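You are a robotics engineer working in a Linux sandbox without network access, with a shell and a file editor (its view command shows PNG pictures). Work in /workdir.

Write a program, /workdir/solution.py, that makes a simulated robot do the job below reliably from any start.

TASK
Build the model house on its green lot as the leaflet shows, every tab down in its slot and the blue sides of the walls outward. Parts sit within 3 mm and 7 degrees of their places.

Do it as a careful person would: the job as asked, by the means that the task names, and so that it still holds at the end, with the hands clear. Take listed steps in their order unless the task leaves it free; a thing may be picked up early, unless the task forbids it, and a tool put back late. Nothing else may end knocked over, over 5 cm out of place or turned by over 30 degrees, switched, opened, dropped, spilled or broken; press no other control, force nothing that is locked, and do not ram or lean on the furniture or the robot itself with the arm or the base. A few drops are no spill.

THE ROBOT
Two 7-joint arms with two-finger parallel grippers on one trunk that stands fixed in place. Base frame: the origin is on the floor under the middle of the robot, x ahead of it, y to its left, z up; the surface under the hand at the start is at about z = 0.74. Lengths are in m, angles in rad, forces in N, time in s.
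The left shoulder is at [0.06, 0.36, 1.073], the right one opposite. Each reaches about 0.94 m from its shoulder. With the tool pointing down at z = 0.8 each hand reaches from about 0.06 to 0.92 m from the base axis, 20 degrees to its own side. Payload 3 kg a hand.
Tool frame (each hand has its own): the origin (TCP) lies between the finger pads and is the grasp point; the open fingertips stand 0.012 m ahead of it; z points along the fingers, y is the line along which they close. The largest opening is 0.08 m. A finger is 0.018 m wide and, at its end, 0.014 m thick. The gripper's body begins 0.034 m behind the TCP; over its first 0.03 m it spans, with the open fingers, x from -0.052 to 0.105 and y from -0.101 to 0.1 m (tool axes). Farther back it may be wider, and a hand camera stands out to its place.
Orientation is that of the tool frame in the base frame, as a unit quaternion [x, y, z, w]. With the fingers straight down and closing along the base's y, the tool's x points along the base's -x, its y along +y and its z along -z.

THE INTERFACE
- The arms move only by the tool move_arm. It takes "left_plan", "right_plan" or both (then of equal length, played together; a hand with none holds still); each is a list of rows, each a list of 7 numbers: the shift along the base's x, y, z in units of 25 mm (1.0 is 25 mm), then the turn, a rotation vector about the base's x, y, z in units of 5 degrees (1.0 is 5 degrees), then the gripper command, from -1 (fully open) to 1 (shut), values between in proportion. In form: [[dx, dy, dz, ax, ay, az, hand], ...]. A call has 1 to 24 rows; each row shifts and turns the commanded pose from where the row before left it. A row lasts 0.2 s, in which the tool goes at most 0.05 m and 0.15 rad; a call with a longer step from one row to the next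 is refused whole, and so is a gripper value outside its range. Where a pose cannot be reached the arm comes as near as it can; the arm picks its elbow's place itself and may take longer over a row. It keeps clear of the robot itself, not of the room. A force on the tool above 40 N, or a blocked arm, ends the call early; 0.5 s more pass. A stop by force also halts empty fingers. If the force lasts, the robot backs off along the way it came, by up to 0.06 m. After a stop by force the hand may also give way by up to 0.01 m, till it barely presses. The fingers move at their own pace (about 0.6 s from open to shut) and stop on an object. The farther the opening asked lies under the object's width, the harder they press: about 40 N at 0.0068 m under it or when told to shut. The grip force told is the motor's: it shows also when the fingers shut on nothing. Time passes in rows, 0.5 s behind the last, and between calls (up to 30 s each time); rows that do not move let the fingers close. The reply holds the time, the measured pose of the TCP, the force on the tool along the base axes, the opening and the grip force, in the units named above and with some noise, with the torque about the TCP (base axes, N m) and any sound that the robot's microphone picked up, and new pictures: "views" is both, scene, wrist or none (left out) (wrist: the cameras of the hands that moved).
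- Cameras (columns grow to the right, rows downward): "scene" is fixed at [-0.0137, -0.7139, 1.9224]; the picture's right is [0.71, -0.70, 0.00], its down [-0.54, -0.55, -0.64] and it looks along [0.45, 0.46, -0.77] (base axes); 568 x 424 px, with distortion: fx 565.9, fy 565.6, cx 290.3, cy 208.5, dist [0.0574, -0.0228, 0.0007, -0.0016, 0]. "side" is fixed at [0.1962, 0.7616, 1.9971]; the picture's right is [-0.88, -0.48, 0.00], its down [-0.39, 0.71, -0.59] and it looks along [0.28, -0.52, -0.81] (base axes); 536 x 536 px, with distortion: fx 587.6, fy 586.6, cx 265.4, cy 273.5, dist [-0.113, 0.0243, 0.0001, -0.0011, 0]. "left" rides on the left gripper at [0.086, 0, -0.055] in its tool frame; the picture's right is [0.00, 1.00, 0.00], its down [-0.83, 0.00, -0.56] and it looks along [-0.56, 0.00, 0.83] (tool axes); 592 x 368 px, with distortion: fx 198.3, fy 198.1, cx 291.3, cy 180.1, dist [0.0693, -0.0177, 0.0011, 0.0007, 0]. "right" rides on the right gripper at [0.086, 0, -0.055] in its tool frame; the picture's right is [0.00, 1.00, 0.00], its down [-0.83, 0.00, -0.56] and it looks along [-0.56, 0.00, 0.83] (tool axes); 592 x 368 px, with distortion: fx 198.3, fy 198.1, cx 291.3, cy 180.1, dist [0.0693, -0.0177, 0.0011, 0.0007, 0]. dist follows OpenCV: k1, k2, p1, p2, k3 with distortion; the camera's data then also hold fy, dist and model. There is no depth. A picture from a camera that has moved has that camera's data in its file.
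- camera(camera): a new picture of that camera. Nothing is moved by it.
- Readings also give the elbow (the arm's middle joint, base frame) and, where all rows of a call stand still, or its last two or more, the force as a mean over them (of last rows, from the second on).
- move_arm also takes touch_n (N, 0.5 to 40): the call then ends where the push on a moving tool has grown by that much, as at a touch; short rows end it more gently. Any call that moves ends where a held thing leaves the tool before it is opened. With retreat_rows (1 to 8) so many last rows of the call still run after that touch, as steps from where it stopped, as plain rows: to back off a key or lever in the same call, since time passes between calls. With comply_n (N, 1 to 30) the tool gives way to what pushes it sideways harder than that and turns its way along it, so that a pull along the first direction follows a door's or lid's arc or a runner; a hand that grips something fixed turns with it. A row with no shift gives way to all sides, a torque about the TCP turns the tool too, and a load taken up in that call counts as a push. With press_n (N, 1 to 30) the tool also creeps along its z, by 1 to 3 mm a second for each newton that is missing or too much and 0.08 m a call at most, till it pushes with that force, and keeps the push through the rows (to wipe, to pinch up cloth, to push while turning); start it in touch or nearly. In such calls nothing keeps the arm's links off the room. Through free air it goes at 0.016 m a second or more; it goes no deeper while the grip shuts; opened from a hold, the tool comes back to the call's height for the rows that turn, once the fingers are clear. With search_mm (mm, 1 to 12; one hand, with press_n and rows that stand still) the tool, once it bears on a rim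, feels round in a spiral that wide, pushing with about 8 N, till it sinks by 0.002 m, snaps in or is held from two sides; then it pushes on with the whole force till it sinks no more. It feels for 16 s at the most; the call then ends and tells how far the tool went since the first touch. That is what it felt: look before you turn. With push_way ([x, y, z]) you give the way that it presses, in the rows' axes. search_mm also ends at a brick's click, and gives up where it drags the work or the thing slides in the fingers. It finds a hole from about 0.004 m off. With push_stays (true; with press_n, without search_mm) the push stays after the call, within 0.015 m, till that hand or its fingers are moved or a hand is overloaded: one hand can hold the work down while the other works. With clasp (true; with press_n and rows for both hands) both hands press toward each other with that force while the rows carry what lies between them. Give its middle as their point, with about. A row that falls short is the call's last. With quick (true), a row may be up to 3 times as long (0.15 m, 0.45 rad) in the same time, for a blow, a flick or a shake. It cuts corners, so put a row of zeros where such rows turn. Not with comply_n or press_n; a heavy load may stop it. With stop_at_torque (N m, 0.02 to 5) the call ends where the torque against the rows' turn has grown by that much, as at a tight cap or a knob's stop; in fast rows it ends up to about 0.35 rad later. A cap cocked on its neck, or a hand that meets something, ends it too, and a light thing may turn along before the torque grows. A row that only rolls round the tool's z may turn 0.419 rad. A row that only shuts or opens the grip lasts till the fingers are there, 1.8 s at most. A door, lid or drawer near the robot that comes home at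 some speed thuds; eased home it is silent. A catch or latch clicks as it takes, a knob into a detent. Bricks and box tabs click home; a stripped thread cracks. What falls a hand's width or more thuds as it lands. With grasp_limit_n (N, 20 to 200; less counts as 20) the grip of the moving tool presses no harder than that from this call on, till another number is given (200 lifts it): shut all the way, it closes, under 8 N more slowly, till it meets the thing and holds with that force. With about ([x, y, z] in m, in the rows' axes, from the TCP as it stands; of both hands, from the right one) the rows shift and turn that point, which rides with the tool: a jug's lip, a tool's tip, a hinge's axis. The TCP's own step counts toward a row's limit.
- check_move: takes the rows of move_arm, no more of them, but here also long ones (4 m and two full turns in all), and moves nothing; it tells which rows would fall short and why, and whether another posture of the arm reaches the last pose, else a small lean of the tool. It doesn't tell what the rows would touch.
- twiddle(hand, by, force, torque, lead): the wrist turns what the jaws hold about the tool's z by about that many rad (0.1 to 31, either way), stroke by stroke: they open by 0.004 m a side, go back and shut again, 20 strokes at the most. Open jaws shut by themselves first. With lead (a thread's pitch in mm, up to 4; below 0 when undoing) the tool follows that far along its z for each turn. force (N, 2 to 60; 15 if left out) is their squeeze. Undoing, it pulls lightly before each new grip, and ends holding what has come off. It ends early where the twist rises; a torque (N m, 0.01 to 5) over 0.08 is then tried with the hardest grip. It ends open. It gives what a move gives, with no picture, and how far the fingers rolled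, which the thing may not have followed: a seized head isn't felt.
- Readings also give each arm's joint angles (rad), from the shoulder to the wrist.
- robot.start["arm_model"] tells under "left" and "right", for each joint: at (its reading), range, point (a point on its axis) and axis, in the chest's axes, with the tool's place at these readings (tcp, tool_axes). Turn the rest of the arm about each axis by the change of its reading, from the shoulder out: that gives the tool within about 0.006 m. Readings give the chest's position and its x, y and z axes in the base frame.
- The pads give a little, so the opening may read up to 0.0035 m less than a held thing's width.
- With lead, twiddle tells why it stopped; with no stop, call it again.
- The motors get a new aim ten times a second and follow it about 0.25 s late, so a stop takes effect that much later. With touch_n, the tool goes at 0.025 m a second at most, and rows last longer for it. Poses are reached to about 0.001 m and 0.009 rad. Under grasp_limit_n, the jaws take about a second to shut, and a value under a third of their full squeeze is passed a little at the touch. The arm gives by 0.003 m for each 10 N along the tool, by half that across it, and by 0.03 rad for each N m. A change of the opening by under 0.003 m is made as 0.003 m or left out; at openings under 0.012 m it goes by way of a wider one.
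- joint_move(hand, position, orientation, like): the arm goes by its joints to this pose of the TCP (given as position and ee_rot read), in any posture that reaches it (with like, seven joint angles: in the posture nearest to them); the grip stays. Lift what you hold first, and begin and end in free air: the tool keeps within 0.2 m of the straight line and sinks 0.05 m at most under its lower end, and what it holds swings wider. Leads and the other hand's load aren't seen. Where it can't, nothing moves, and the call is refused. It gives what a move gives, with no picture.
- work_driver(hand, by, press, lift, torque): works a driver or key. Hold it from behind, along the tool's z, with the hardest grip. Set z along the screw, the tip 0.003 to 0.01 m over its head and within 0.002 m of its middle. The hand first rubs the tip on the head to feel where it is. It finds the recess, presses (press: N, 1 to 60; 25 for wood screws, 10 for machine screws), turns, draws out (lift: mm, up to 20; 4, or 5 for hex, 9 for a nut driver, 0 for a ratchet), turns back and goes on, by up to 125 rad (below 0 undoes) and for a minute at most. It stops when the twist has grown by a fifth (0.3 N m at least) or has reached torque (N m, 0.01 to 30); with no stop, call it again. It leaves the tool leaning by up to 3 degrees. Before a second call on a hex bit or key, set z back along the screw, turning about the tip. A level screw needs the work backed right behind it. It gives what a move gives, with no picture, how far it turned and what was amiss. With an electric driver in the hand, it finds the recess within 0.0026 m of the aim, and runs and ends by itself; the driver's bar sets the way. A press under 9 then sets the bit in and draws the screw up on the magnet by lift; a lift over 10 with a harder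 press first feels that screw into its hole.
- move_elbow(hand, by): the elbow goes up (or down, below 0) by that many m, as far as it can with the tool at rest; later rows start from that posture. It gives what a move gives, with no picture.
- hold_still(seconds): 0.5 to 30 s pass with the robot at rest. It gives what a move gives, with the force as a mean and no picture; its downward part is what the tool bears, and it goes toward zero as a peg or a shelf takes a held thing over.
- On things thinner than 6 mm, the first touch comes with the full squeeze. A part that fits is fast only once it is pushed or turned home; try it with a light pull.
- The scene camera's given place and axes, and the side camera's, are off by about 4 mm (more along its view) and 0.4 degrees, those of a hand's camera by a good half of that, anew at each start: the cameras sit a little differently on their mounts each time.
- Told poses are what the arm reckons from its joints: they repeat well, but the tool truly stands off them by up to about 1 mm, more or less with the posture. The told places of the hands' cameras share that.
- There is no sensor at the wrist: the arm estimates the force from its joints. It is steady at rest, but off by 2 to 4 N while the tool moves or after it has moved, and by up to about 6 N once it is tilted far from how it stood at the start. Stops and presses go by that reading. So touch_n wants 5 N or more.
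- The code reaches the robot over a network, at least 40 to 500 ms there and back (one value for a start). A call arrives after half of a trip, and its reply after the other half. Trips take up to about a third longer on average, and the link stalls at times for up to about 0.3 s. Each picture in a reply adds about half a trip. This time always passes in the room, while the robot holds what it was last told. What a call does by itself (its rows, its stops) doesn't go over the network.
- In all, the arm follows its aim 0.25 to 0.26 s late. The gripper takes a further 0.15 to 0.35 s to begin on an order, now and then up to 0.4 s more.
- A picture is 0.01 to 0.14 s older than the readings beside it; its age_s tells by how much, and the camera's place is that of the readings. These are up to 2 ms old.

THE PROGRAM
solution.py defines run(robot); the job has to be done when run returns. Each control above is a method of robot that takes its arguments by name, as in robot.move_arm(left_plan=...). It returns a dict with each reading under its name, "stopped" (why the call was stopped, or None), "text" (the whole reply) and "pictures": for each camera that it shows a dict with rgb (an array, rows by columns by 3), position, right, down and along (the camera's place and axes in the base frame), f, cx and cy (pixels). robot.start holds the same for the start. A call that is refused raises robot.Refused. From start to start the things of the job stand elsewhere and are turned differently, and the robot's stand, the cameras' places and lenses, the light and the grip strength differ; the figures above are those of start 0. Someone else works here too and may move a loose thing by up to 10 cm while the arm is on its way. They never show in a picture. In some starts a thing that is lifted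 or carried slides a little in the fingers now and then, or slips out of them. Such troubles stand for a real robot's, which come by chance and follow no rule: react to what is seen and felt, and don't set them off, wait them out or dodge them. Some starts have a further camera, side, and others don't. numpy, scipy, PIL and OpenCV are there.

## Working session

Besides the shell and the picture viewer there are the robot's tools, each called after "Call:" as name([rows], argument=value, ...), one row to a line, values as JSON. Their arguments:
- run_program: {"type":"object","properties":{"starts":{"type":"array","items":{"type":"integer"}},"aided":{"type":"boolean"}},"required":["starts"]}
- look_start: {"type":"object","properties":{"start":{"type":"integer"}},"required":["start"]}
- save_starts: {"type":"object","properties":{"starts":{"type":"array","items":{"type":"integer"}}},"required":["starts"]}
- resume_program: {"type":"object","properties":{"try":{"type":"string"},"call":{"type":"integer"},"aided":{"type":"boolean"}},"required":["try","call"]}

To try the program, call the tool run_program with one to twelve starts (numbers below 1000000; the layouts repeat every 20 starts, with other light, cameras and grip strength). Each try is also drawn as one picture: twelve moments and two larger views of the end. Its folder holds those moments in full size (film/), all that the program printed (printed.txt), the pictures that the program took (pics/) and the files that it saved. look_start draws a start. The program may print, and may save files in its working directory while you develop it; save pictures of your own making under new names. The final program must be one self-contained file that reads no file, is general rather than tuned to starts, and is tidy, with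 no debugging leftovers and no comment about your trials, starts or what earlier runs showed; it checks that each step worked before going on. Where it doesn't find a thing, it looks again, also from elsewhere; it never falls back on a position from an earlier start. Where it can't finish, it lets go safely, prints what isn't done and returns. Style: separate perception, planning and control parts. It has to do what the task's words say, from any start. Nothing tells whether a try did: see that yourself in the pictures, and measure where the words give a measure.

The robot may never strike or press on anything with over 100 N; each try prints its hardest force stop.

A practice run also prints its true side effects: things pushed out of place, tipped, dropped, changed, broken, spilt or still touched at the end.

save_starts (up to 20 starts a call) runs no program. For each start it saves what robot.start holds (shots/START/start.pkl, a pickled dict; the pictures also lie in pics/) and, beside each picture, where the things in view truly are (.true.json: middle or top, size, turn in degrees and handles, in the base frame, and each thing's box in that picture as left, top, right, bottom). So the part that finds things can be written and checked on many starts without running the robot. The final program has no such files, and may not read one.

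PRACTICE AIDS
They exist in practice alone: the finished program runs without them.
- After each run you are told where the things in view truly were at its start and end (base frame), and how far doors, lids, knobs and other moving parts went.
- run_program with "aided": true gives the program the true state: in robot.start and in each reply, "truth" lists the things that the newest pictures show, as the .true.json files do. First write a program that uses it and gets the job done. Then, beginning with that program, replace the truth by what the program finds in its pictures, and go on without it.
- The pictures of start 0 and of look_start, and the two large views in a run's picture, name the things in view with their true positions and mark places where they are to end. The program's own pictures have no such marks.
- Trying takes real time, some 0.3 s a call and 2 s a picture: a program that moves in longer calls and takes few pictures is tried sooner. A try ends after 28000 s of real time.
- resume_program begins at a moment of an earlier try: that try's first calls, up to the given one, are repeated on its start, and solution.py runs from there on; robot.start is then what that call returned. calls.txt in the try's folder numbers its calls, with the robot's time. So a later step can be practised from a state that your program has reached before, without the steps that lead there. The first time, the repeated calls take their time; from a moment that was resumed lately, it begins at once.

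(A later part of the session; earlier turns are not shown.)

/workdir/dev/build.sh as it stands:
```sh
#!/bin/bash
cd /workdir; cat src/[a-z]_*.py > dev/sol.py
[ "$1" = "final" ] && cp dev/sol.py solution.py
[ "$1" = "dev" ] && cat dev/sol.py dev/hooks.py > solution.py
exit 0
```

View /workdir/runs/021_start200/film.png

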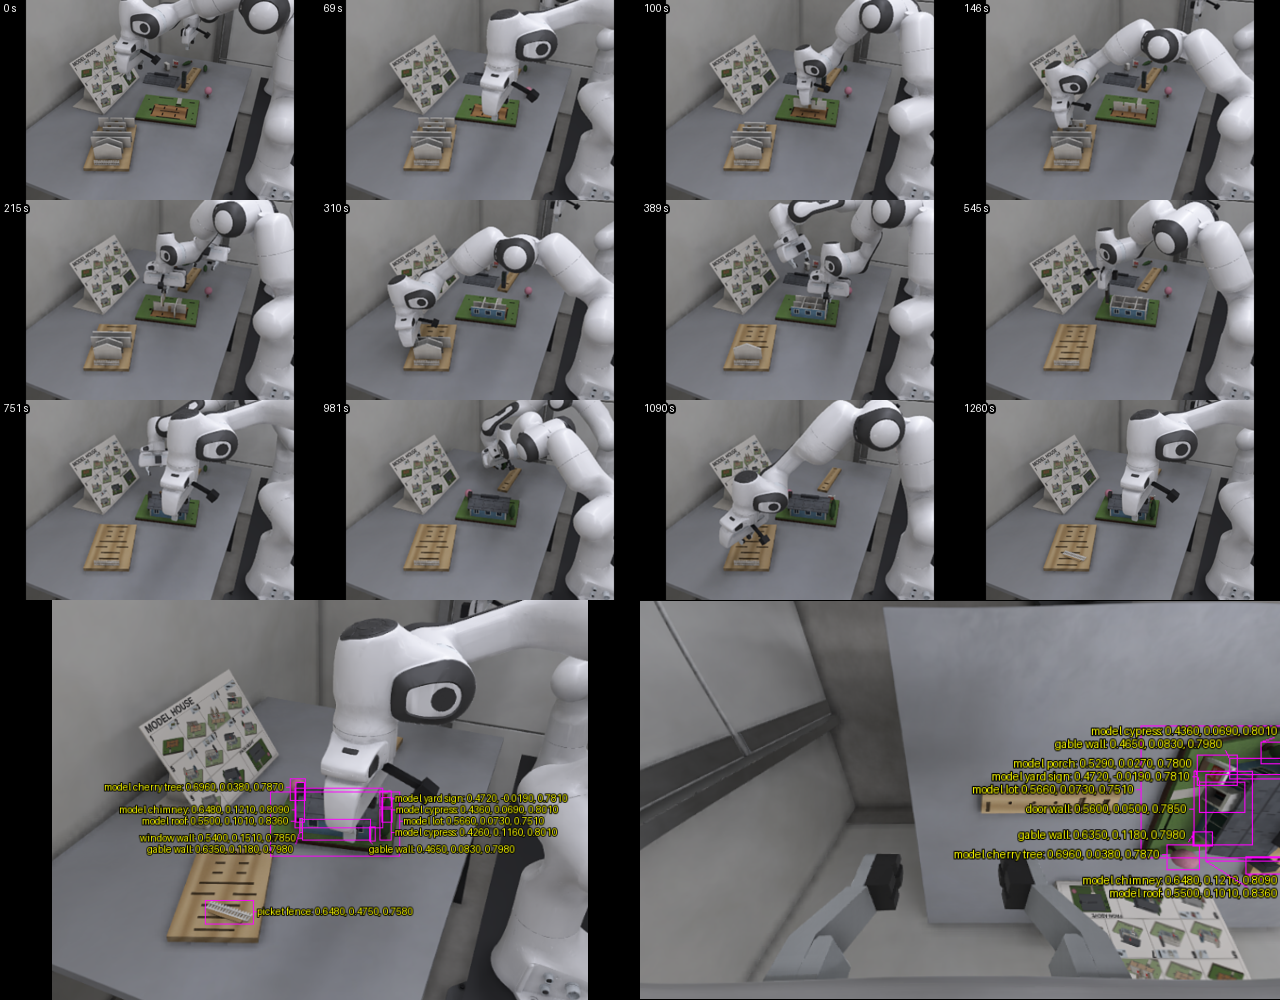

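View /workdir/runs/021_start208/film.png

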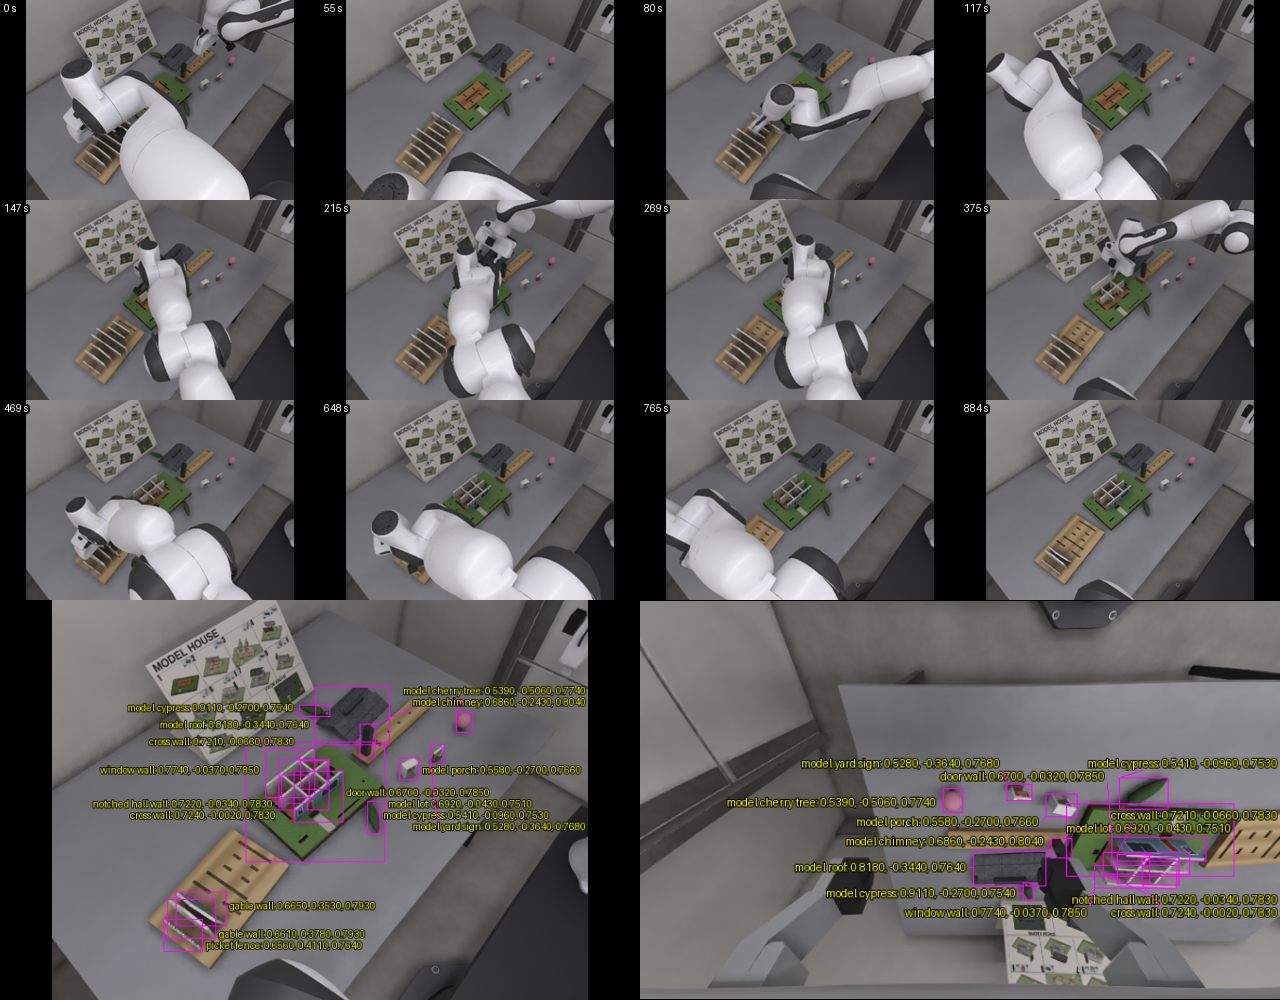

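```bash
cd /workdir; ls runs/021_start200 runs/021_start200/film; ls runs/021_start200/pics | tail -6; ls runs/021_start208/pics | tail -6; tail -3 runs/021_start200/calls.txt | cut -c1-300; cat dev/resume.py dev/hooks.py
```

```text
runs/021_start200:
calls.txt
film
film.png
pics
printed.txt
solution.py

runs/021_start200/film:
00_0s.png
01_69s.png
02_100s.png
03_146s.png
04_215s.png
05_310s.png
06_389s.png
07_545s.png
08_751s.png
09_981s.png
10_1090s.png
11_1260s.png
652_left.json
652_left.png
654_left.json
654_left.png
656_left.json
656_left.png
429_left.json
429_left.png
431_left.json
431_left.png
433_left.json
433_left.png
602 1252.2 s move_arm
603 1252.2 s camera
604 1259.9 s move_arm
"""resume.py RUN CALL [parts]: writes a solution.py that carries on from that call with the state believed then."""
import sys,base64,zlib
from see import *
run,n=sys.argv[1],int(sys.argv[2]); count=int(sys.argv[3]) if len(sys.argv)>3 else 15
S=dict(states(run,0)[n]); first=next(records(run))[2]
S['start']={k:v for k,v in first.items() if k not in('pictures','truth','text')}
blob=base64.b64encode(zlib.compress(pickle.dumps(S))).decode()
os.system('./build.sh dev')
open('/workdir/solution.py','a').write('''
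import base64 as _b64, zlib as _z
_R = _pickle.loads(_z.decompress(_b64.b64decode(%r)))
_init = Builder.__init__
def _resumed(b, robot):
    now = robot.start; robot.start = _R['start']; _init(b, robot); robot.start = now
    b.rig.call('hold_still', seconds=0.5); W = b.world; vars(W.table).update(_R['table'])
    for t, p in zip([W.stand, *W.bases, *W.parts], _R['poses']): t.pose = p
    for h, (name, mount, col, part, grasp, pw, tool, width) in zip(b.rig.hands, _R['hands']):
        h.eye.mount, h.eye.table_colour, h.opening = mount, col, h.width
        if part is not None: h.part, h.grasp, h.part_width, h.held_width, h.opening = W.parts[part], grasp, pw, h.width, 0
    b.placed = W.parts[:_R['placed']]
def _build(b):
    for part in b.world.parts[_R['placed']:][:%d]:
        b.persist(b.install, part); b.placed.append(part)
Builder.__init__, Builder.build = _resumed, _build
'''%(blob,count))
print('placed',S['placed'])


# ---- development hooks ----
import os as _os, time as _time, pickle as _pickle, traceback as _tb, functools as _ft
np.set_printoptions(precision=1, suppress=True, linewidth=200)
_S = SimpleNamespace(log=None, depth=0, n=0, t=0.0, builder=None, truth=None, rec=None, npic=0)
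def _log(*a):
    if _S.log: print('%4d %5.0f %4.0f %s%s' % (_S.n, _S.t, _time.process_time(), ' ' * _S.depth, ' '.join(map(str, a))), file=_S.log, flush=True)
def _mm(v): return np.round(np.asarray(v) * 1e3, 1)
def _six(d): return '%s %s' % (_mm(d[:3]), np.round(d[3:] / DEG, 1))
def _name(a):
    if isinstance(a, Thing): return a.kind.name
    if isinstance(a, Hand): return a.name
    if isinstance(a, float): return '%.3f' % a
    if isinstance(a, Exception): return repr(a)
    return ''
def _wrap(owner, name, after=None, before=None):
    f = getattr(owner, name) if not isinstance(owner, dict) else owner[name]
    @_ft.wraps(f)
    def g(*a, **k):
        pre = before(*a, **k) if before else None
        if not after: _log(name, *filter(None, map(_name, a)))
        _S.depth += 1
        try: r = f(*a, **k)
        finally: _S.depth -= 1
        if after:
            m = after(r, pre, *a, **k)
            if m: _log(name, m)
        return r
    if isinstance(owner, dict): owner[name] = g
    else: setattr(owner, name, g)
_TN = {'hall wall': 'notched hall wall', 'gable': 'gable wall', 'lot': 'model lot'}
def _err(th):
    if not _S.truth or th.pose is None: return ''
    key = th.kind.name.split()[0]
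    c = [t for t in _S.truth if key in t['name']]
    if not c: return ''
    t = min(c, key=lambda t: np.linalg.norm(th.middle - t['centre']))
    return 'ERR%s' % _mm(th.middle - t['centre'])
def _fit(f): return 'c%.1f e%.2f n%.0f %s' % (f.colour, f.edges, f.covered, 'ok' if f.good else 'BAD')
def _off(part):
    b = _S.builder
    if part not in b.steps or b.world.lot.pose is None: return ''
    s = nearest_twin(part.kind, b.seat(part), part.pose); d = difference(inverse(s) @ part.pose, np.eye(4))
    return 'seat ' + _six(d) if np.linalg.norm(d[:3]) < .1 else ''
def _tilt(T): return 'tilt%.0f' % (np.arccos(np.clip(-T[2, 2], -1, 1)) / DEG)
for _n in ('install', 'recover', 'press', 'set_aside', 'pick_up', 'hand_over', 'put_down', 'insert', 'withdraw', 'mend', 'lower'):
    if hasattr(Builder, _n): _wrap(Builder, _n)
for _n in ('survey', 'hunt', 'locate', 'sweep_table'): _wrap(Scout, _n)
_wrap(globals(), 'search', lambda r, p, kind, views, *a, **k: '%s v%d %s' % (kind.name, len(views), r and '%s at %s z%s %s' % (_fit(r[1]), _mm(r[0].middle).round(), np.round(r[0].pose[:3, 2] * 100), _err(r[0]))))
_wrap(World, 'absent', lambda r, p, *a: r and str([t.kind.name for t in r]))
_wrap(World, 'calibrate', lambda r, p, w, views: ' | '.join(_six(difference(h.eye.mount, np.eye(4))) for h in _S.builder.rig.hands) + ' table %.1f %s' % (w.table.height * 1e3, _err(w.lot)))
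_J = []
_wrap(globals(), 'judge', lambda r, p, *a: _J.__setitem__(slice(None), [r]))
_wrap(World, 'confirm', lambda r, p, w, part, *a: '%s %s %s %s' % (r, _fit(_J[0]), _six(difference(part.pose, p)), _err(part)), lambda w, part, *a: part.pose)
_wrap(World, 'fit_in_hand', lambda r, p, w, part, tool, *a, **k: '%s in tool %s %s' % (_fit(r), _six(difference(inverse(tool) @ part.pose, inverse(tool) @ p)), _err(part)), lambda w, part, *a, **k: part.pose)
_wrap(World, 'fit_with_lot', lambda r, p, w, part, f, views: 'part %s lot %s dlot %s %s slack %s' % (_fit(r[0]), _fit(r[1]), _six(difference(w.lot.pose, p)), _off(part), [_six(difference(v.slack, np.eye(4))) for v in views[1:]]), lambda w, *a: w.lot.pose)
_wrap(Transfer, 'pick', lambda r, p, t: r and '%s %s g%s o%.0f' % (r.arm.name, _tilt(t.part.pose @ r.grasp), _mm(r.grasp[:3, 3]), r.opening * 1e3) or 'NONE')
_wrap(Transfer, 'place', lambda r, p, t, arm, g, w: r and '%s %s k%d c%.1f' % (arm.name, _tilt(r.seat @ g), r.index, r.cost) or 'NONE')
def _force(h): return np.array(h.rig.reading[h.name + '_force'])
_wrap(Hand, 'feel', lambda r, p, h, *st, **k: '%s %s left %s F%s w%.1f' % (h.name, 'TOUCH' if r else '-', _six(difference(h.tool, st[-1][0])), _force(h), h.width * 1e3))
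_wrap(Hand, 'grope', lambda r, p, h, *a: '%s F%s %s' % (_six(difference(h.tool, p)), _force(h), h.rig.reading['stopped']), lambda h, *a: h.tool)
_wrap(Hand, 'take', lambda r, p, h, *a: 'w%.1f F%s' % (h.width * 1e3, _force(h)))
def _noroute(r, p, R):
    if r: return
    _S.noroute = getattr(_S, 'noroute', 0) + 1
    if _S.noroute < 4 and 'null' not in _S.log.name:
        _pickle.dump((R.arm.name, *R.ends, *R.openings, R.load and (R.load.kind.name, R.load.pose), [(t.kind.name, t.pose) for t in R.scene.things], R.scene.berths, R.scene.floor), open(_S.log.name + '.route%d' % _S.noroute, 'wb'))
    return R.arm.name + ' NONE'
_wrap(Router, 'plan', _noroute)
_wrap(Router, 'winding', lambda r, p, R, tries: tries and '%s %s' % (R.arm.name, r and len(sum(r, []))))
_wrap(Transfer, 'shove', lambda r, p, t: r and '%s %s tips %.0f' % (r.arm.name, _mm(r.stroke), r.tool[2, 3] * 1e3 - 12) or 'NONE')
_wrap(Scout, 'post_observer', lambda r, p, s, w, pts, *a: r and 'd(tool) %s' % _mm((pts.mean(0) - (r[0].tool @ CAMERA_ON_TOOL)[:3, 3]) @ w.tool[:3, :3]).round() or 'NONE')
_wrap(Hand, 'raise_elbow', lambda r, p, h: p > .07 and '%s %.2f->%.2f' % (h.name, p, h.slouch), lambda h: h.slouch)
_wrap(Hand, 'unwind', lambda r, p, h: p[0] != _S.n and '%s %.2f->%.2f %s' % (h.name, p[1], h.slouch, h.read('joint angles')), lambda h: (_S.n, h.slouch))
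_wrap(Builder, 'inspect', lambda r, p, b: str([t.kind.name for t in r]))
_wrap(Table, 'find_edges', lambda r, p, t, v: '%s %s' % (_mm(t.low), _mm(t.high)))
_wrap(Builder, '__init__', lambda r, p, b, *a: setattr(_S, 'builder', b))
class _Robot:
    def __init__(s, robot):
        s.robot, s.start, s.Refused = robot, robot.start, robot.Refused
        s.keep('start', {}, robot.start)
    def keep(s, name, k, r):
        if r.get('truth'):
            _S.truth = r['truth']
        if _S.rec:
            q = dict(r); q.pop('text', None) if r.get('truth') else None
            q['pictures'] = {n: dict(p, rgb=cv2.imencode('.png', p['rgb'], [cv2.IMWRITE_PNG_COMPRESSION, 1])[1]) for n, p in (r.get('pictures') or {}).items() if name != 'start'}
            _pickle.dump((name, k, q), _S.rec); _S.rec.flush()
    def __getattr__(s, name):
        def call(**k):
            r = getattr(s.robot, name)(**k); _S.n += 1; _S.t = r.get('t', _S.t)
            s.keep(name, k, r)
            if r.get('stopped') and 'as much as was asked' not in r['stopped']: _log('STOPPED', r['stopped'][:150])
            for line in r.get('text', '').split('\n'):
                if 'sound' in line.lower() or 'heard' in line.lower(): _log('SOUND', line[:100])
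            return r
        return call
_run, _print = run, print
def _say(*a, **k):
    if 'file' not in k: _log('SAY', *a)
    _print(*a, **k)
print = _say
def run(robot, replay=None):
    _S.log = replay or open('log.txt', 'w'); _S.rec = None if replay else open('rec.pkl', 'wb')
    try: _run(_Robot(robot))
    except Exception: _log(_tb.format_exc()); _print(_tb.format_exc()[-600:])
    _print('calls', _S.n, 'sim', round(_S.t), 'cpu', round(_time.process_time()))
```

```bash
cd /workdir; python - <<'EOF'
import cv2,glob,numpy as np
rows=[]
for r in ('200','208'):
    fs=sorted(glob.glob('runs/021_start%s/pics/*.png'%r))[-4:]
    print(fs)
    ims=[cv2.resize(cv2.imread(f)[60:300,150:450],None,fx=1.6,fy=1.6,interpolation=cv2.INTER_CUBIC) for f in fs[:3]]
    rows.append(np.hstack(ims))
cv2.imwrite('v/a.png',np.vstack(rows))
EOF
sed -n 170,560p src/d_planning.py
```

```text
['runs/021_start200/pics/650_left.png', 'runs/021_start200/pics/652_left.png', 'runs/021_start200/pics/654_left.png', 'runs/021_start200/pics/656_left.png']
['runs/021_start208/pics/427_left.png', 'runs/021_start208/pics/429_left.png', 'runs/021_start208/pics/431_left.png', 'runs/021_start208/pics/433_left.png']
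        self.radii = np.array([thing.kind.body.radius for thing in self.things])

    def room(self, movers, plenty=6 * MM, enough=0):
        """The least clearance that the movers have beyond their margins, told between `enough` and `plenty`."""
        least = plenty
        for mover in movers:
            body, margin = mover.kind.body, MARGINS.get(mover.kind, 0)
            least = min(least, lowest(mover.kind, mover.pose) - self.floor - margin)
            rough = body.distance(apply(inverse(mover.pose), self.middles)) - self.radii - self.berths
            for k in np.flatnonzero(rough < least + margin):
                if least < enough:
                    return least
                thing, spare = self.things[k], margin + self.berths[k]
                within = max(least + spare, 0) + 0.1 * MM
                least = min(least, gap(body, mover.pose, thing.kind.body, thing.pose, within) - spare)
        return least

    def hidden(self, points, eye):
        hidden = np.zeros(len(points), bool)
        way = points.mean(0) - eye
        nearest = eye + np.clip((self.middles - eye) @ way / (way @ way), 0, 1)[:, None] * way
        spread = np.linalg.norm(points - points.mean(0), axis=1).max()
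        for k in np.flatnonzero(np.linalg.norm(self.middles - nearest, axis=1) < self.radii + spread):
            inward = inverse(self.things[k].pose)
            hidden |= self.things[k].kind.body.hides(apply(inward, points), apply(inward, eye), 1 * MM)
        return hidden


def arms_clear(one, other):
    """Whether two arms' shapes keep well apart, leaving aside how close their grippers come to each other."""
    return min(Obstacles(a[3:]).room(b[2:], 0.015) for a, b in ((one, other), (other, one))) >= 0.015


class Grasps:
    """Ways to hold a part: tool poses in its frame, the widths held, and what speaks against each."""

    # Points on the gripper's leading surfaces; the last column tells which finger they ride with.
    PROBES = np.array(
        [(x, y, -34, 0) for x in (-17, 17) for y in range(-100, 101, 10)]
        + [(*corner, 0) for corner in box(17, 101, (-100, -100)) [::2] + box((-52, 110), 15, (-80, -48))]
        + [(x, side * y, z, side) for side in (-1, 1) for x in (-9, 9) for y, z in ((3, 12), (17, 12), (29, -22))],
        np.float32)

    def __init__(self, poses, widths, costs):
        self.poses, self.widths, self.costs = np.array(poses), np.array(widths), np.array(costs)

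    def unlike(self, failed):
        """The same grasps, with those marked down that are like the failed ones."""
        return Grasps(self.poses, self.widths,
                      self.costs + sum(1.5 * likeness(self.poses, grasp, 12 * MM) for grasp in failed))

    def probes(self, tools, chosen):
        points = self.PROBES[:, :3] * np.float32(MM) + (
            self.widths[chosen, None] / 2 * self.PROBES[:, 3])[..., None].astype(np.float32) * EY.astype(np.float32)
        tools = tools.astype(np.float32)
        return points @ tools[:, :3, :3].transpose(0, 2, 1) + tools[:, None, :3, 3]


@lru_cache(None)
def grasps_of(kind):
    poses, widths, costs = [], [], []
    weight, angles = kind.skin.point.mean(0), np.arange(48)[:, None] * 7.5 * DEG
    holds = [*itertools.product(kind.grips, np.array([0, 4, 8, 10.8]) * MM, [0]),
             *itertools.product(kind.tapers, np.array([0, 4]) * MM, [0.5])]
    for (point, axis, width), back, drawback in holds:
        point = np.array(point) * MM
        first = EY if abs(axis[2]) > 0.99 else unit(axis * axis[2] - EZ)
        along = np.cos(angles) * first + np.sin(angles) * np.cross(axis, first)
        lever = np.linalg.norm((point - weight) * (1, 1, 0.3))
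        for tool in frames(axis, along, point - back * along):
            x, y, z = np.abs(apply(inverse(tool), kind.body.wire) - (0, 0, -70 * MM)).T
            if not ((x < 20 * MM) & (y < 103 * MM) & (z < 38 * MM)).any():
                poses += [tool, tool @ HALF_TURN[1]]
                widths += [width * MM] * 2
                costs += [lever / 0.025 + 0.8 * (back / 0.01) ** 2 + drawback] * 2
    return Grasps(poses, widths, costs)


@lru_cache(None)
def openings_of(kind, n):
    """The openings, widest first, with which the gripper gets on and off a part in its nth grasp."""
    grasp, width, itself = grasps_of(kind).poses[n], grasps_of(kind).widths[n], [Thing(kind, np.eye(4))]
    if Obstacles(fingers(grasp, width + 1.5 * MM)).room(itself, 1 * MM) < 0:
        return []
    return [opening for opening in np.clip([width + 16 * MM, width + 9 * MM], 14 * MM, WIDEST) if all(
        Obstacles(itself).room(gripper(backed(grasp, back), opening), 1 * MM) >= 0 for back in (0, 0.012, 0.028))]


class Destination:
    """Poses in which a part may be let go, and what speaks against each.

    side, height: where the part comes in from
    blindness:    how much of it is hidden there along each of the sight lines
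    twins:        further turns in which a part that is already held may take these poses
    """

    def __init__(self, seats, costs, side=np.zeros(3), height=25 * MM, blindness=np.zeros(len(SIGHT_LINES)),
                 twins=np.eye(4)[None]):
        self.seats, self.costs = np.array(seats), np.array(costs, float)
        self.side, self.height, self.blindness, self.twins = side, height, blindness, twins
        self.lead_in = side + height * EZ


def in_order(costs, tries=None):
    """Indices of the finite costs, cheapest first."""
    order = np.argsort(costs, axis=None)[:tries]
    return zip(*np.unravel_index(order[np.isfinite(costs.take(order))], costs.shape))


def cheapest(plans, among):
    """The cheapest of the first few plans, or None."""
    return min(itertools.islice(filter(None, plans), among), key=lambda plan: plan.cost, default=None)


def is_novel(grasp, tried, limit):
    """Whether there is room for one more try, and this grasp is unlike the earlier ones."""
    return len(tried) < limit and not any(
        distance_between(grasp, other) < 6 * MM and angle_between(grasp, other) < 0.4 for other in tried)


def tightness(room):
    return 1.5 * (1 - room / (6 * MM)) ** 2


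class Transfer:
    """Plans how one part gets from where it is to a destination: in one hand, or handed to the other."""

    def __init__(self, world, arms, part, destination, failed_grasps):
        self.world, self.arms, self.part, self.destination = world, arms, part, destination
        self.scene = Obstacles(world.known(part), world.table)
        self.scenes = {arm: Obstacles(world.known(part), world.table, other.parked)
                       for arm, other in zip(arms, arms[::-1])}
        self.relief = Relief(world.known(part), world.table)
        self.relief.heights = cv2.erode(self.relief.heights, np.ones((3, 3), np.uint8))
        self.grasps, self.rooms_at_seats = grasps_of(part.kind).unlike(failed_grasps), {}
        for name in ('seat_costs', 'can_pick', 'best_place', 'offers'):
            setattr(self, name, lru_cache(None)(getattr(self, name)))

    def rough_costs(self, arm, at, grasps):
        """What speaks against each grasp with the part at this pose, by the quick tests alone."""
        tools = at @ grasps.poses
        costs = np.where(tools[:, 2, 2] < -0.4, 3.4 * (1 + tools[:, 2, 2]), np.inf)
        live = np.flatnonzero(np.isfinite(costs))
        costs[live] += arm.strain(tools[live])
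        live = np.flatnonzero(np.isfinite(costs))
        points = grasps.probes(tools[live], live)
        costs[live[(points[..., 2] < self.relief.at(points) - 0.5 * MM).any(1)]] = np.inf
        return costs

    def seat_costs(self, arm, grasps):
        """The same for each seat of the destination, where the hand's camera should see the part."""
        eyes = (grasps.poses @ CAMERA_ON_TOOL)[:, :3, 3] - self.part.kind.body.middle
        return np.array([self.rough_costs(arm, seat, grasps) + cost
                         + 6 * self.destination.blindness[(eyes @ (SIGHT_LINES @ seat[:3, :3]).T).argmax(1)]
                         for seat, cost in zip(self.destination.seats, self.destination.costs)])

    def way_room(self, arm, tool, opening, aside, leeway=0):
        """The room for the hand at a tool pose, on its way back from there, and shifted aside; or None."""
        least = 6 * MM
        for at in (tool, backed(tool, 0.015), backed(tool, BACK_OFF), shift(aside) @ tool):
            if not np.isfinite(arm.strain(at)):
                return None
            least = min(least, self.scenes[arm].room(arm.shape(at, opening), enough=-leeway))
            if least < -leeway:
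                return None
        return least

    def can_pick(self, arm, n):
        tool = self.part.pose @ self.grasps.poses[n]
        plans = []
        for opening in openings_of(self.part.kind, n):
            room = self.way_room(arm, tool, opening, 0.03 * EZ)
            if room is not None:
                slack = (opening - self.grasps.widths[n]) / 2
                plans.append(SimpleNamespace(arm=arm, grasp=self.grasps.poses[n], width=self.grasps.widths[n],
                                             opening=opening, cost=tightness(min(room, slack))))
        return cheapest(plans, 2)

    def can_place(self, arm, k, n):
        place = self.placing(arm, k, self.grasps.poses[n], self.grasps.widths[n])
        return place if place and openings_of(self.part.kind, n) else None

    def best_place(self, arm, n):
        return cheapest((self.can_place(arm, k, n) for k, in in_order(self.seat_costs(arm, self.grasps)[:, n], 24)), 1)

    def placing(self, arm, k, grasp, width, leeway=0):
        seat, opening = self.destination.seats[k], np.clip(width + 9 * MM, 14 * MM, WIDEST)
        case = arm, opening, leeway, np.rint(seat @ grasp * 1e4).astype(int).tobytes()
        if case not in self.rooms_at_seats:
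            self.rooms_at_seats[case] = self.way_room(arm, seat @ grasp, opening, self.destination.lead_in, leeway)
        room = self.rooms_at_seats[case]
        return None if room is None else SimpleNamespace(seat=seat, index=k, opening=opening, cost=tightness(room))

    def direct(self):
        """A grasp with which one hand can both take the part and put it in its place."""
        picks = np.array([self.rough_costs(arm, self.part.pose, self.grasps) for arm in self.arms]) + self.grasps.costs
        costs = picks[:, None] + np.array([self.seat_costs(arm, self.grasps) for arm in self.arms])

        def plans():
            for a, k, n in in_order(costs, 40000):
                pick = self.can_pick(self.arms[a], n)
                place = pick and self.can_place(self.arms[a], k, n)
                if place:
                    yield SimpleNamespace(pick=pick, cost=costs[a, k, n] + pick.cost + place.cost)

        return cheapest(plans(), 30)

    def by_handover(self, relay=False):
        """A grasp with which one hand can take the part and pass it to the other."""
        costs = np.array([self.rough_costs(arm, self.part.pose, self.grasps) for arm in self.arms]) + self.grasps.costs

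        def plans():
            tried = [[], []]
            for a, n in in_order(costs, 3000):
                grasp = self.grasps.poses[n]
                pick = is_novel(grasp, tried[a], 6 if relay else 16) and self.can_pick(self.arms[a], n)
                if pick:
                    tried[a].append(grasp)
                    passing = self.handover(self.arms[a], grasp, pick.width, relay)
                    if passing:
                        yield SimpleNamespace(pick=pick, cost=costs[a, n] + pick.cost + passing.cost + 2.5)

        return cheapest(plans(), 2 if relay else 4)

    def pick(self):
        plans = [self.direct()]
        if not plans[0] or plans[0].cost > 7:
            plans.append(self.by_handover())
        plan = cheapest(plans, 2) or self.by_handover(relay=True)
        return plan and plan.pick

    def place(self, arm, grasp, width):
        """The seat to which this arm can bring the part, held as it is."""
        twins = self.destination.twins
        costs = self.seat_costs(arm, Grasps(twins @ grasp, [width] * len(twins), [0] * len(twins)))

        def plans():
            for k, n in in_order(costs, 600):
                place = self.placing(arm, k, twins[n] @ grasp, width, LEEWAY)
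                if place:
                    place.seat, place.cost = place.seat @ twins[n], place.cost + costs[k, n]
                    yield place

        return cheapest(plans(), 8)

    def handover(self, giver, grasp, width, relay=False):
        """Where the giver holds the part out and how the other takes it: to place it or, in a relay, pass it back."""
        taker = next(arm for arm in self.arms if arm is not giver)
        relative = inverse(grasp) @ self.grasps.poses
        costs = self.grasps.costs + 0.8 * (relative[:, 2, 2] - 0.1) ** 2
        if not relay:
            costs += self.seat_costs(taker, self.grasps).min(0)
        live = np.flatnonzero(np.isfinite(costs))
        points = self.grasps.probes(relative[live], live)
        for piece in gripper(np.eye(4), width):
            distances = piece.kind.body.distance(apply(inverse(piece.pose), points.reshape(-1, 3)))
            costs[live[(distances.reshape(points.shape[:2]) < 3 * MM).any(1)]] = np.inf
        release = min(width + 9 * MM, WIDEST)
        holding = Obstacles(gripper(np.eye(4), width) + gripper(np.eye(4), release)[:2]
                            + gripper(shift(0, 0, -0.02), release) + gripper(shift(0, 0, -BACK_OFF), release))

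        def plans():
            tried, useful = [], (n for n, in in_order(costs) if relay or self.best_place(taker, n))
            for n in itertools.islice(useful, 800):
                taking, taken_width = self.grasps.poses[n], self.grasps.widths[n]
                for opening in openings_of(self.part.kind, n)[:1] if is_novel(taking, tried, 16) else ():
                    room = min(holding.room(gripper(backed(relative[n], back), opening), 8 * MM)
                               for back in (0, 0.02, BACK_OFF)) - 2 * MM
                    if room < 0:
                        continue
                    tried.append(taking)
                    sequel = self.handover(taker, taking, taken_width) if relay else self.best_place(taker, n)
                    meeting = sequel and self.meeting(giver, taker, relative[n], inverse(grasp), max(opening, release))
                    if meeting:
                        yield SimpleNamespace(giver_tool=meeting.tool, grasp=taking, width=taken_width, opening=opening,
                                              release=release,
                                              cost=costs[n] + tightness(room) + sequel.cost + meeting.cost)

        return cheapest(plans(), 2 if relay else 4)

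    def aloft_costs(self, arm, tools):
        """What speaks against holding the tool in these poses in free air, and the arm's spine in each."""
        costs = arm.strain(tools) + np.where(np.isfinite(arm.strain(backed(tools, BACK_OFF))), 0, np.inf)
        spines = arm.spine(tools)
        low = (spines[..., 2] - arm.BALL_RADII < self.relief.at(spines) + 0.025).any(1)
        return np.where(low | (tools[:, 2, 2] > 0.2), np.inf, costs), spines

    def offers(self, giver):
        """The poses in which a hand can hold something out, low over the table: tools, costs and spines."""
        spots = np.array([(x, y, self.world.table.height + z) for x in (0.4, 0.5, 0.6)
                          for y in (-0.24, -0.12, 0, 0.12, 0.24) for z in (0.11, 0.15, 0.2, 0.27)])
        tools = np.vstack([shift(spot) @ MEETING_TURNS for spot in spots])
        costs, spines = self.aloft_costs(giver, tools)
        costs += 10 * (tools[:, 2, 3] + self.relief.at(tools[:, :3, 3]) - 2 * self.world.table.height - 0.11)
        return [array[costs < 4] for array in (tools, costs, spines)]

    def meeting(self, giver, taker, relative, load, opening):
        """A pose for the giver's tool in which both arms are at ease."""
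        tools, costs, spines = self.offers(giver)
        takers_costs, takers_spines = self.aloft_costs(taker, tools @ relative)
        apart = np.linalg.norm(spines[:, 3:, None] - takers_spines[:, None, 4:], axis=3).min((1, 2))
        costs = np.where(apart > 0.17, costs + takers_costs, np.inf)
        for k, in in_order(costs, 40):
            tool, taking = tools[k], tools[k] @ relative
            movers = [*giver.shape(tool, opening), *taker.shape(taking, opening), Thing(self.part.kind, tool @ load)]
            if self.scene.room(movers, 0.02, 0.02) >= 0.02 and all(
                    arms_clear(giver.shape(backed(tool, a), opening), taker.shape(backed(taking, b), opening))
                    for a, b in ((0, 0), (BACK_OFF, 0), (0, BACK_OFF))):
                return SimpleNamespace(tool=tool, cost=costs[k])
        return None

    def shove(self):
        """How the fingertips can push a part that is hemmed in or too far away to where it is easier to take."""
        part, table, others = self.part, self.world.table, Obstacles(self.world.known(self.part))
        least = min(others.room([Thing(part.kind, shift(2 * MM * EZ) @ part.pose)]), 0) - 0.5 * MM

        def ease(at):
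            return 2 * np.log1p(max(np.isfinite(self.rough_costs(arm, at, self.grasps)).sum() for arm in self.arms))

        strokes = np.array([length * spin[:3, 0] for length in (0.03, 0.06, 0.1) for spin in ANY_TURN])
        gains = np.array([ease(shift(stroke) @ part.pose) for stroke in strokes]) - ease(part.pose)
        costs = np.where(gains > 0.2, 10 * np.linalg.norm(strokes, axis=1) - gains, np.inf)

        def plans():
            for k, in in_order(costs):
                slid = between(part.pose, shift(strokes[k]) @ part.pose, 0.01, 1)
                if table.inset(apply(slid[-1], part.kind.body.middle)) > min(0.1, table.inset(part.middle)) and all(
                        others.room([Thing(part.kind, shift(2 * MM * EZ) @ at)]) >= least for at in slid):
                    plan = cheapest(self.pushers(strokes[k]), 12)
                    if plan:
                        plan.cost += costs[k]
                        yield plan

        return cheapest(plans(), 6)

    def pushers(self, stroke):
        """Tool poses behind the part, upright and low ones first, from which shut fingers can push it this way."""
        points, way = apply(self.part.pose, self.part.kind.skin.point.astype(float)), unit(stroke)
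        weight, across, stroke = points.mean(0), np.cross(EZ, way), stroke + STAND_OFF * way
        in_line, itself = points[np.abs((points - weight) @ across) < 12 * MM], Obstacles([self.part])
        for lean, tips in itertools.product(np.array([0, 20, 40]) * DEG, np.array([2, 6, 12, 18, 24, 30, 37]) * MM):
            level = points[:, 2].min() + tips
            if not (in_line[:, 2] > level + 2 * MM).any():
                continue
            behind = frames(-across, -np.cos(lean) * EZ - np.sin(lean) * way, weight)
            behind[2, 3] += level - lowest(FINGER, behind)
            ahead = (in_line[in_line[:, 2] > level - 1 * MM] - behind[:3, 3]) @ behind[:3, 0] - FINGER.body.high[0]
            behind = shift((ahead.min() / np.cos(lean) - STAND_OFF) * way) @ behind
            for arm, tool in itertools.product(self.arms, behind @ HALF_TURN):
                rooms = list(itertools.takewhile(lambda room: room is not None, (
                    self.way_room(arm, shift(share * stroke) @ tool, 0, 0.03 * EZ) for share in (0, 0.5, 1))))
                if len(rooms) == 3 and all(itself.room(gripper(backed(tool, back), 0)) >= 0 for back in (0, 0.02)):
                    yield SimpleNamespace(arm=arm, tool=tool, stroke=stroke,
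                                          cost=arm.strain(tool) + tightness(min(rooms)) + 20 * tips + lean)


MEETING_TURNS = np.array([bring(EZ, way) @ spin for way in sphere_points(60) if way[2] < 0.2 for spin in ANY_TURN[::2]])


def seat_on_lot(world, part, step):
    """The destination of one step of the leaflet."""
    kind, at, side = step
    seat, stops, side = world.lot.pose @ at, [np.eye(4), *kind.leans], world.lot.pose[:3, :2] @ side * 14 * MM
    scene, heights = Obstacles(world.known(part)), np.arange(22, 130, 4) * MM
    height = next((height for height in heights
                   if scene.room([Thing(kind, shift(side + height * EZ) @ seat)], 9 * MM) >= 8 * MM), heights[-1])
    points = landmarks(kind, shift(side + 0.024 * EZ) @ seat)
    return Destination([seat @ stop @ twin for stop in stops for twin in kind.twins],
                       np.repeat(1.5 * np.arange(len(stops)), len(kind.twins)), side, height,
                       np.array([scene.hidden(points, points.mean(0) + 0.11 * way).mean() for way in SIGHT_LINES]))


def wobble(kind, rest):
    """What speaks against leaving a thing in this orientation: how easily it topples, and how far."""
    corners, weight = apply(rest, kind.body.corners), apply(rest, kind.skin.point.mean(0))
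    heights = [apply(other, kind.skin.point.mean(0))[2] - lowest(kind, other) for other in (rest, *kind.rests)]
    foot = corners[corners[:, 2] < corners[:, 2].min() + 0.5 * MM] - weight
    lean = np.arctan2(max(min((foot @ spin[:3, 0]).max() for spin in ANY_TURN), 0), heights[0])
    return (heights[0] - min(heights)) / (8 * MM) * np.exp(-lean / (4 * DEG))


def ground_poses(world, part, count, *stances):
    """Poses in which a part could be left on the bare table, away from everything and the edges, and their costs."""
    table, kind = world.table, part.kind
    spots = table.grid((table.low[0] + 0.09, table.low[1] + 0.15), (0.76, table.high[1] - 0.15), 0.05).reshape(-1, 3)
    free = np.min([thing.kind.body.distance(apply(inverse(thing.pose), spots + 0.005 * EZ))
                   for thing in world.known(part)], 0) - kind.body.radius
    costs = np.linalg.norm((spots - part.middle)[:, :2], axis=1) + 5 * np.exp(-free / 0.03)
    chosen = np.argsort(costs)[:count]
    poses, drawbacks = [], []
    for rest in [*(nearest_rest(kind, rest, part.pose) for rest in kind.rests), *stances]:
```

View /workdir/v/a.png

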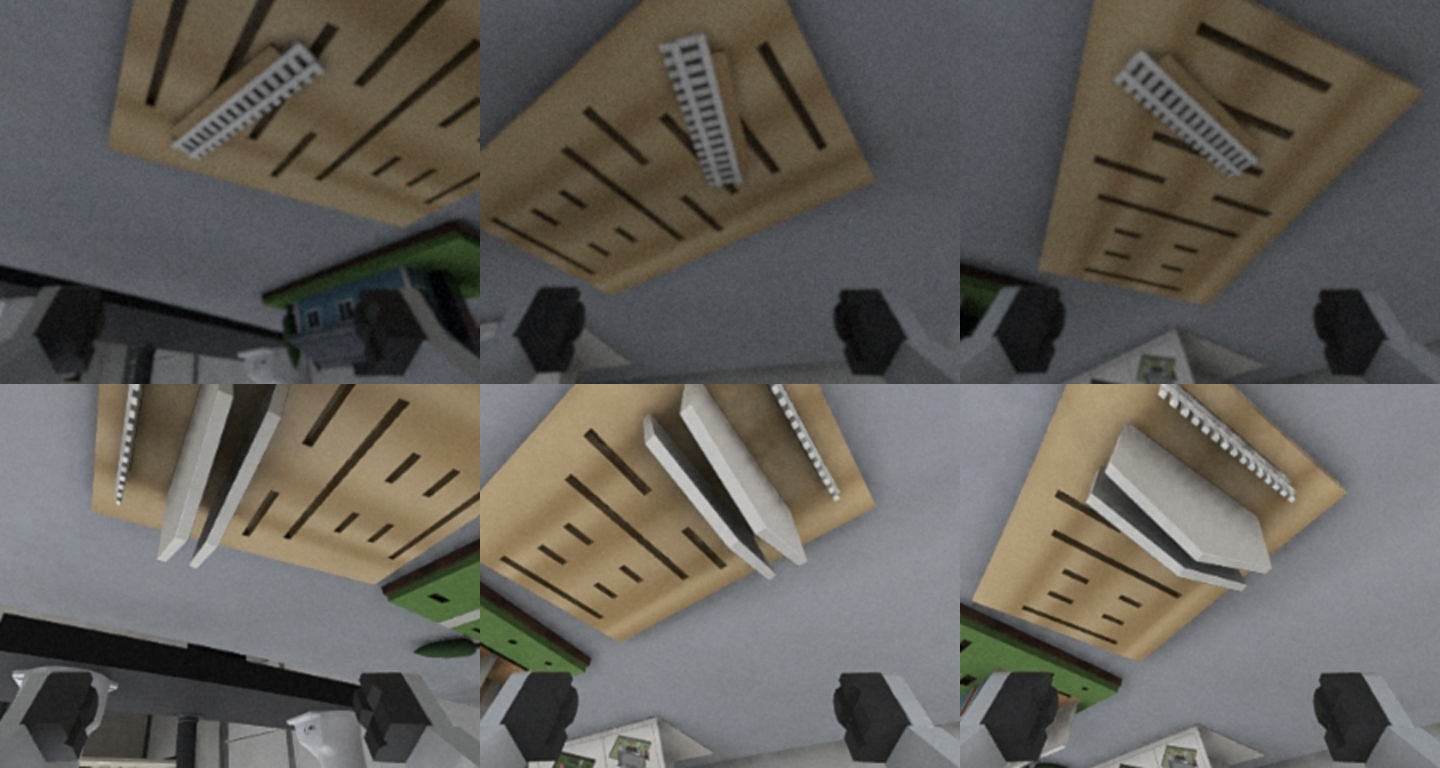

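```bash
cd /workdir; sed -n 1,40p src/d_planning.py; sed -n 140,170p src/d_planning.py; sed -n 560,650p src/d_planning.py; cat dev/see.py; cat runs/021_start200/pics/656_left.json | cut -c1-600; sed -n 1,5p runs/021_start200/calls.txt; sed -n 490,520p runs/021_start200/calls.txt | tr '\n' ';'
```

```text
# =============================================================================================
# Planning
# =============================================================================================

MARGINS = {FINGER: 0.8 * MM, PALM: 2.5 * MM, WRIST: 10 * MM, LIMB: 10 * MM}
WIDEST = 79 * MM
BACK_OFF = 45 * MM
ARM_BERTH = 12 * MM
LEEWAY = 1.8 * MM
STAND_OFF = 6 * MM


class Setback(Exception):
    """Something did not go as planned; the step is taken up again from what is then seen."""


class Impasse(Exception):
    """The job cannot be taken any further."""


def likeness(poses, other, distance):
    """From 1 down to 0: how much each pose is like another, given the distance at which that fades."""
    return np.exp(-(((poses - other)[..., :3, :] / (0.6, 0.6, 0.6, distance)) ** 2).sum((-1, -2)))


class Arm:
    """Reach and shape of one arm, taken to work with its elbow up."""
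    HAND_BALLS = np.array([(0, 85, -67), (0, -85, -67), (93, 0, -67), (0, 0, -134)]) * MM
    BALL_RADII = np.array([37, 37, 25, 88, 80, 68, 68, 68]) * MM

    def __init__(self, name, start):
        model = start['arm_model'][name]
        points, axes = np.array(model['point']), np.array(model['axis'])
        hand = np.array(model['tcp']) - points[4]
        self.name, self.first_angles = name, np.array(model['at'])
        self.points, self.axes = start['chest position'] + points @ start['chest axes'], axes @ start['chest axes']
        self.shoulder = self.points[0]
        self.upper, self.fore = np.linalg.norm([points[3] - points[0], points[4] - points[3]], axis=1)
                               forearm], 1)

    def shape(self, tool, opening, angles=None):
        """The arm's parts with the tool at this pose, fingers first."""
        links = self.links(tool[:3, 3], tool[:3, 2]) if angles is None else self.links_at(angles)
        limbs = [Thing(LIMB, shift(far) @ bring(EZ, near - far))
                 for far, near in ((links.wrist, links.elbow), (links.elbow, self.shoulder))]
        return [*gripper(tool, opening), Thing(WRIST, shift(links.wrist) @ bring(EZ, links.hinge)), *limbs]


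def gripper(tool, opening):
    return [*fingers(tool, opening), Thing(PALM, tool)]


def backed(tool, distance):
    return tool @ shift(0, 0, -distance)


def landmarks(kind, at):
    """A few points spread over a thing, for a camera to aim at."""
    return apply(at, kind.skin.point[:40].astype(float))


class Obstacles:
    """Things to keep clear of, the table under them if one is given, and an arm to give a wider berth."""

    def __init__(self, things, table=None, arm=()):
        self.things, self.floor = [*things, *arm], table.height if table else -np.inf
        self.berths = np.repeat([0, ARM_BERTH], [len(things), len(arm)])
        self.middles = np.array([thing.middle for thing in self.things]).reshape(-1, 3)
        self.radii = np.array([thing.kind.body.radius for thing in self.things])
    for rest in [*(nearest_rest(kind, rest, part.pose) for rest in kind.rests), *stances]:
        lying = (np.array(ANY_TURN[::3]) @ shift(-apply(rest, kind.body.middle) * (1, 1, 0) - lowest(kind, rest) * EZ)
                 @ rest)
        poses += [shift(spots[k]) @ at for k in chosen for at in lying]
        drawbacks += [np.repeat(costs[chosen], len(lying)) + wobble(kind, rest)]
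    return np.array(poses), np.concatenate(drawbacks)


def best_destination(kind, poses, costs, count):
    chosen = [k for k, in in_order(costs, count)]
    return Destination(poses[chosen], costs[chosen], twins=kind.twins[::1 + len(kind.twins) // 12]) if chosen else None


def free_ground(world, part, count):
    """Anywhere out of the way, if it can be lying much as it does now."""
    poses, costs = ground_poses(world, part, 6, pose(part.pose[:3, :3]))
    return best_destination(part.kind, poses, costs + 2 * np.linalg.norm(poses[:, 2, :3] - part.pose[2, :3], axis=1),
                            count)


def staging_ground(onward):
    """Places on the table from which one hand can make this transfer."""
    poses, costs = ground_poses(onward.world, onward.part, 30)
    grasps, onward_costs = onward.grasps, []
    for arm in onward.arms:
        placing = onward.seat_costs(arm, grasps).min(0) + grasps.costs
        usable = list(itertools.islice((n for n, in in_order(placing) if onward.best_place(arm, n)), 100))
        if usable:
            some = Grasps(grasps.poses[usable], grasps.widths[usable], placing[usable])
            onward_costs.append([(onward.rough_costs(arm, at, some) + some.costs).min() for at in poses])
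    return best_destination(onward.part.kind, poses, costs + np.min(onward_costs, 0), 80) if onward_costs else None


class Approach:
    """The last stretch of a part's way into its slot; it follows the lot wherever that is seen to be."""

    def __init__(self, world, part, seat, destination):
        self.world, self.part, self.on_lot = world, part, inverse(world.lot.pose) @ seat
        self.side, self.height = destination.side, destination.height
        self.hover = shift(self.side) @ seat @ shift(0, 0, self.height)
        self.leaning = self.on_lot[2, 2] < np.cos(2 * DEG)

    @property
    def seat(self):
        return nearest_twin(self.part.kind, self.world.lot.pose @ self.on_lot, self.part.pose)

    @property
    def offset(self):
        """Where the part is, in the axes of its seat."""
        return (inverse(self.seat) @ self.part.pose)[:3, 3]

    def at(self, rise, aside=0):
        return shift(aside * self.side) @ self.seat @ shift(0, 0, rise)


def burdens(world, part):
    """The other parts that would be carried along or upset if this one were lifted."""
    return [other for other in world.known(part) if other in world.parts and any(
        gap(part.kind.body, shift(0, 0, lift) @ part.pose, other.kind.body, other.pose) < -1.5 * MM
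        for lift in (0.006, 0.012, 0.025, 0.04))]


def plan_press(world, arms, part):
    """A tool pose in which the shut fingertips rest on top of a part, toward its higher end."""
    crest = apply(part.pose, part.kind.body.corners[part.kind.body.corners[:, 2] > part.kind.body.high[2] - 1 * MM])
    top = crest.mean(0) + min(np.ptp(crest[:, 2]) / (6 * MM), 0.5) * (crest[crest[:, 2].argmax()] - crest.mean(0))
    tools = np.array([shift(top) @ spin @ turn(EY, np.pi + lean) @ shift(18 * MM * np.sin(lean), 0, -12 * MM)
                      for lean in np.array([0, -15, 15, -28, 28]) * DEG for spin in ANY_TURN])
    costs = np.array([arm.strain(tools) + arm.strain(shift(0.02 * EZ) @ tools) / 2 + 15 * (1 + tools[:, 2, 2])
                      for arm in arms])

    def plans():
        for a, k in in_order(costs):
            scene = Obstacles(world.known(part), world.table, arms[1 - a].parked)
            room = min(scene.room(arms[a].shape(shift(rise * EZ) @ tools[k], 0)) for rise in (-6 * MM, 0.02))
            if room >= 0:
                yield SimpleNamespace(arm=arms[a], tool=tools[k], cost=costs[a, k] + tightness(room))

    return cheapest(plans(), 10)


def separation(a, b):
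    return distance_between(a, b) + 0.15 * angle_between(a, b)


class Router:
    """Finds a clear way for an arm between two tool poses; load is the held part, posed in the tool's frame.

    A route is two lists of legs, each leg a list of tool poses; between the two the fingers change their opening.
    """

"""see.py RUN scale w h name call[,call..]: state after each call, last two views with overlay, centred on the named (or held) part. Caches states."""
from replay import *
import functools
def states(run,calls):
    f=f'/tmp/{run}.states'; S=pickle.load(open(f,'rb')) if os.path.exists(f) else None
    if S is None:
        m=module(run); S={}; shots=[]
        class F(Fake):
            def __getattr__(s,name):
                g=Fake.__getattr__(s,name)
                def call(**k):
                    b=m._S.builder; W=b.world
                    S[s.n]=dict(poses=[t.pose for t in [W.stand,*W.bases,*W.parts]],table=dict(vars(W.table)),hands=[(h.name,h.eye.mount,h.eye.table_colour,h.part and W.parts.index(h.part),h.grasp,h.part_width,h.tool,h.width) for h in b.rig.hands],placed=len(b.placed))
                    return g(**k)
                return call
        try: m.run(F(run,10**9),open(os.devnull,'w'))
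        except Stop: pass
        pickle.dump(S,open(f,'wb'))
    return S
from data import *
def scene(run,n,pics=None):
    """world as believed after call n (just before n+1), with the views of the given calls"""
    S=states(run,0)[n]; w=World(); vars(w.table).update(S['table'])
    for t,p in zip([w.stand,*w.bases,*w.parts],S['poses']): t.pose=p
    eyes={}; w.held=None; w.S=S
    for name,mount,col,part,grasp,pw,tool,width in S['hands']:
        e=eyes[name]=Eye(); e.mount,e.table_colour=mount,col
        if part is not None: w.held,w.tool,w.hand,w.grasp,w.width=w.parts[part],tool,name,grasp,pw
    V=[]; rd=None
    for i,(name,k,r) in enumerate(records(run)):
        if i==0: w.arms=[Arm(h,r) for h in('left','right')]; A=dict(zip(('left','right'),w.arms))
        if name!='camera': rd=r
        elif i in (pics or (n-1,n)):
            h=k['camera']; o='left' if h=='right' else 'right'; w.truth=r.get('truth')
            V.append(View(eyes[h],r['pictures'][h],fingers(tool_of(rd,h),rd[h+'_gripper_width'])+A[o].shape(tool_of(rd,o),rd[o+'_gripper_width'],np.array(rd[o+'_joint angles'])),w.known(),w.table))
        if i>=n: break
    return w,V
if __name__=='__main__':
    run,sc,W,H,name=sys.argv[1:6]; ims=[]
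    for n in sys.argv[6:]:
        pics=list(map(int,n.split(','))); w,V=scene(run,pics[-1],pics if len(pics)>1 else None); p=w.held if name=='held' else w.parts[int(name)]
        ims+=[overlay(v,w.known(w.stand),float(sc),(p.middle,(int(W),int(H)))) for v in V]
    sheet(ims,min(4,len(ims)))
{"position": [0.7583, 0.5409, 0.9052], "right": [0.5003, -0.8659, -0.0007], "down": [-0.4842, -0.2804, 0.8289], "along": [-0.7178, -0.4143, -0.5595], "f": 198.3, "cx": 291.3, "cy": 180.1, "fy": 198.1, "dist": [0.0693, -0.0177, 0.0011, 0.0007, 0], "model": "radial", "age_s": 0.046}
1 2.0 s move_arm
2 2.0 s camera
3 2.1 s camera
4 4.3 s move_arm
5 4.3 s camera
490 1015.4 s camera;491 1015.5 s camera;492 1021.2 s move_arm;493 1024.0 s move_arm;494 1024.0 s camera;495 1028.1 s move_arm;496 1029.3 s move_elbow;497 1029.4 s camera;498 1031.7 s move_arm;499 1035.3 s move_arm;500 1036.5 s move_elbow;501 1036.6 s camera;502 1040.2 s move_arm;503 1042.1 s move_arm;504 1043.3 s move_arm;505 1045.3 s move_arm;506 1050.8 s move_arm;507 1054.0 s move_arm;508 1056.0 s move_arm;509 1061.4 s move_arm;510 1061.4 s camera;511 1061.6 s camera;512 1065.7 s move_arm;513 1069.1 s move_arm;514 1070.1 s move_arm;515 1070.1 s camera;516 1070.2 s camera;517 1072.1 s move_arm;518 1074.0 s move_arm;519 1074.1 s camera;520 1074.2 s camera;
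```

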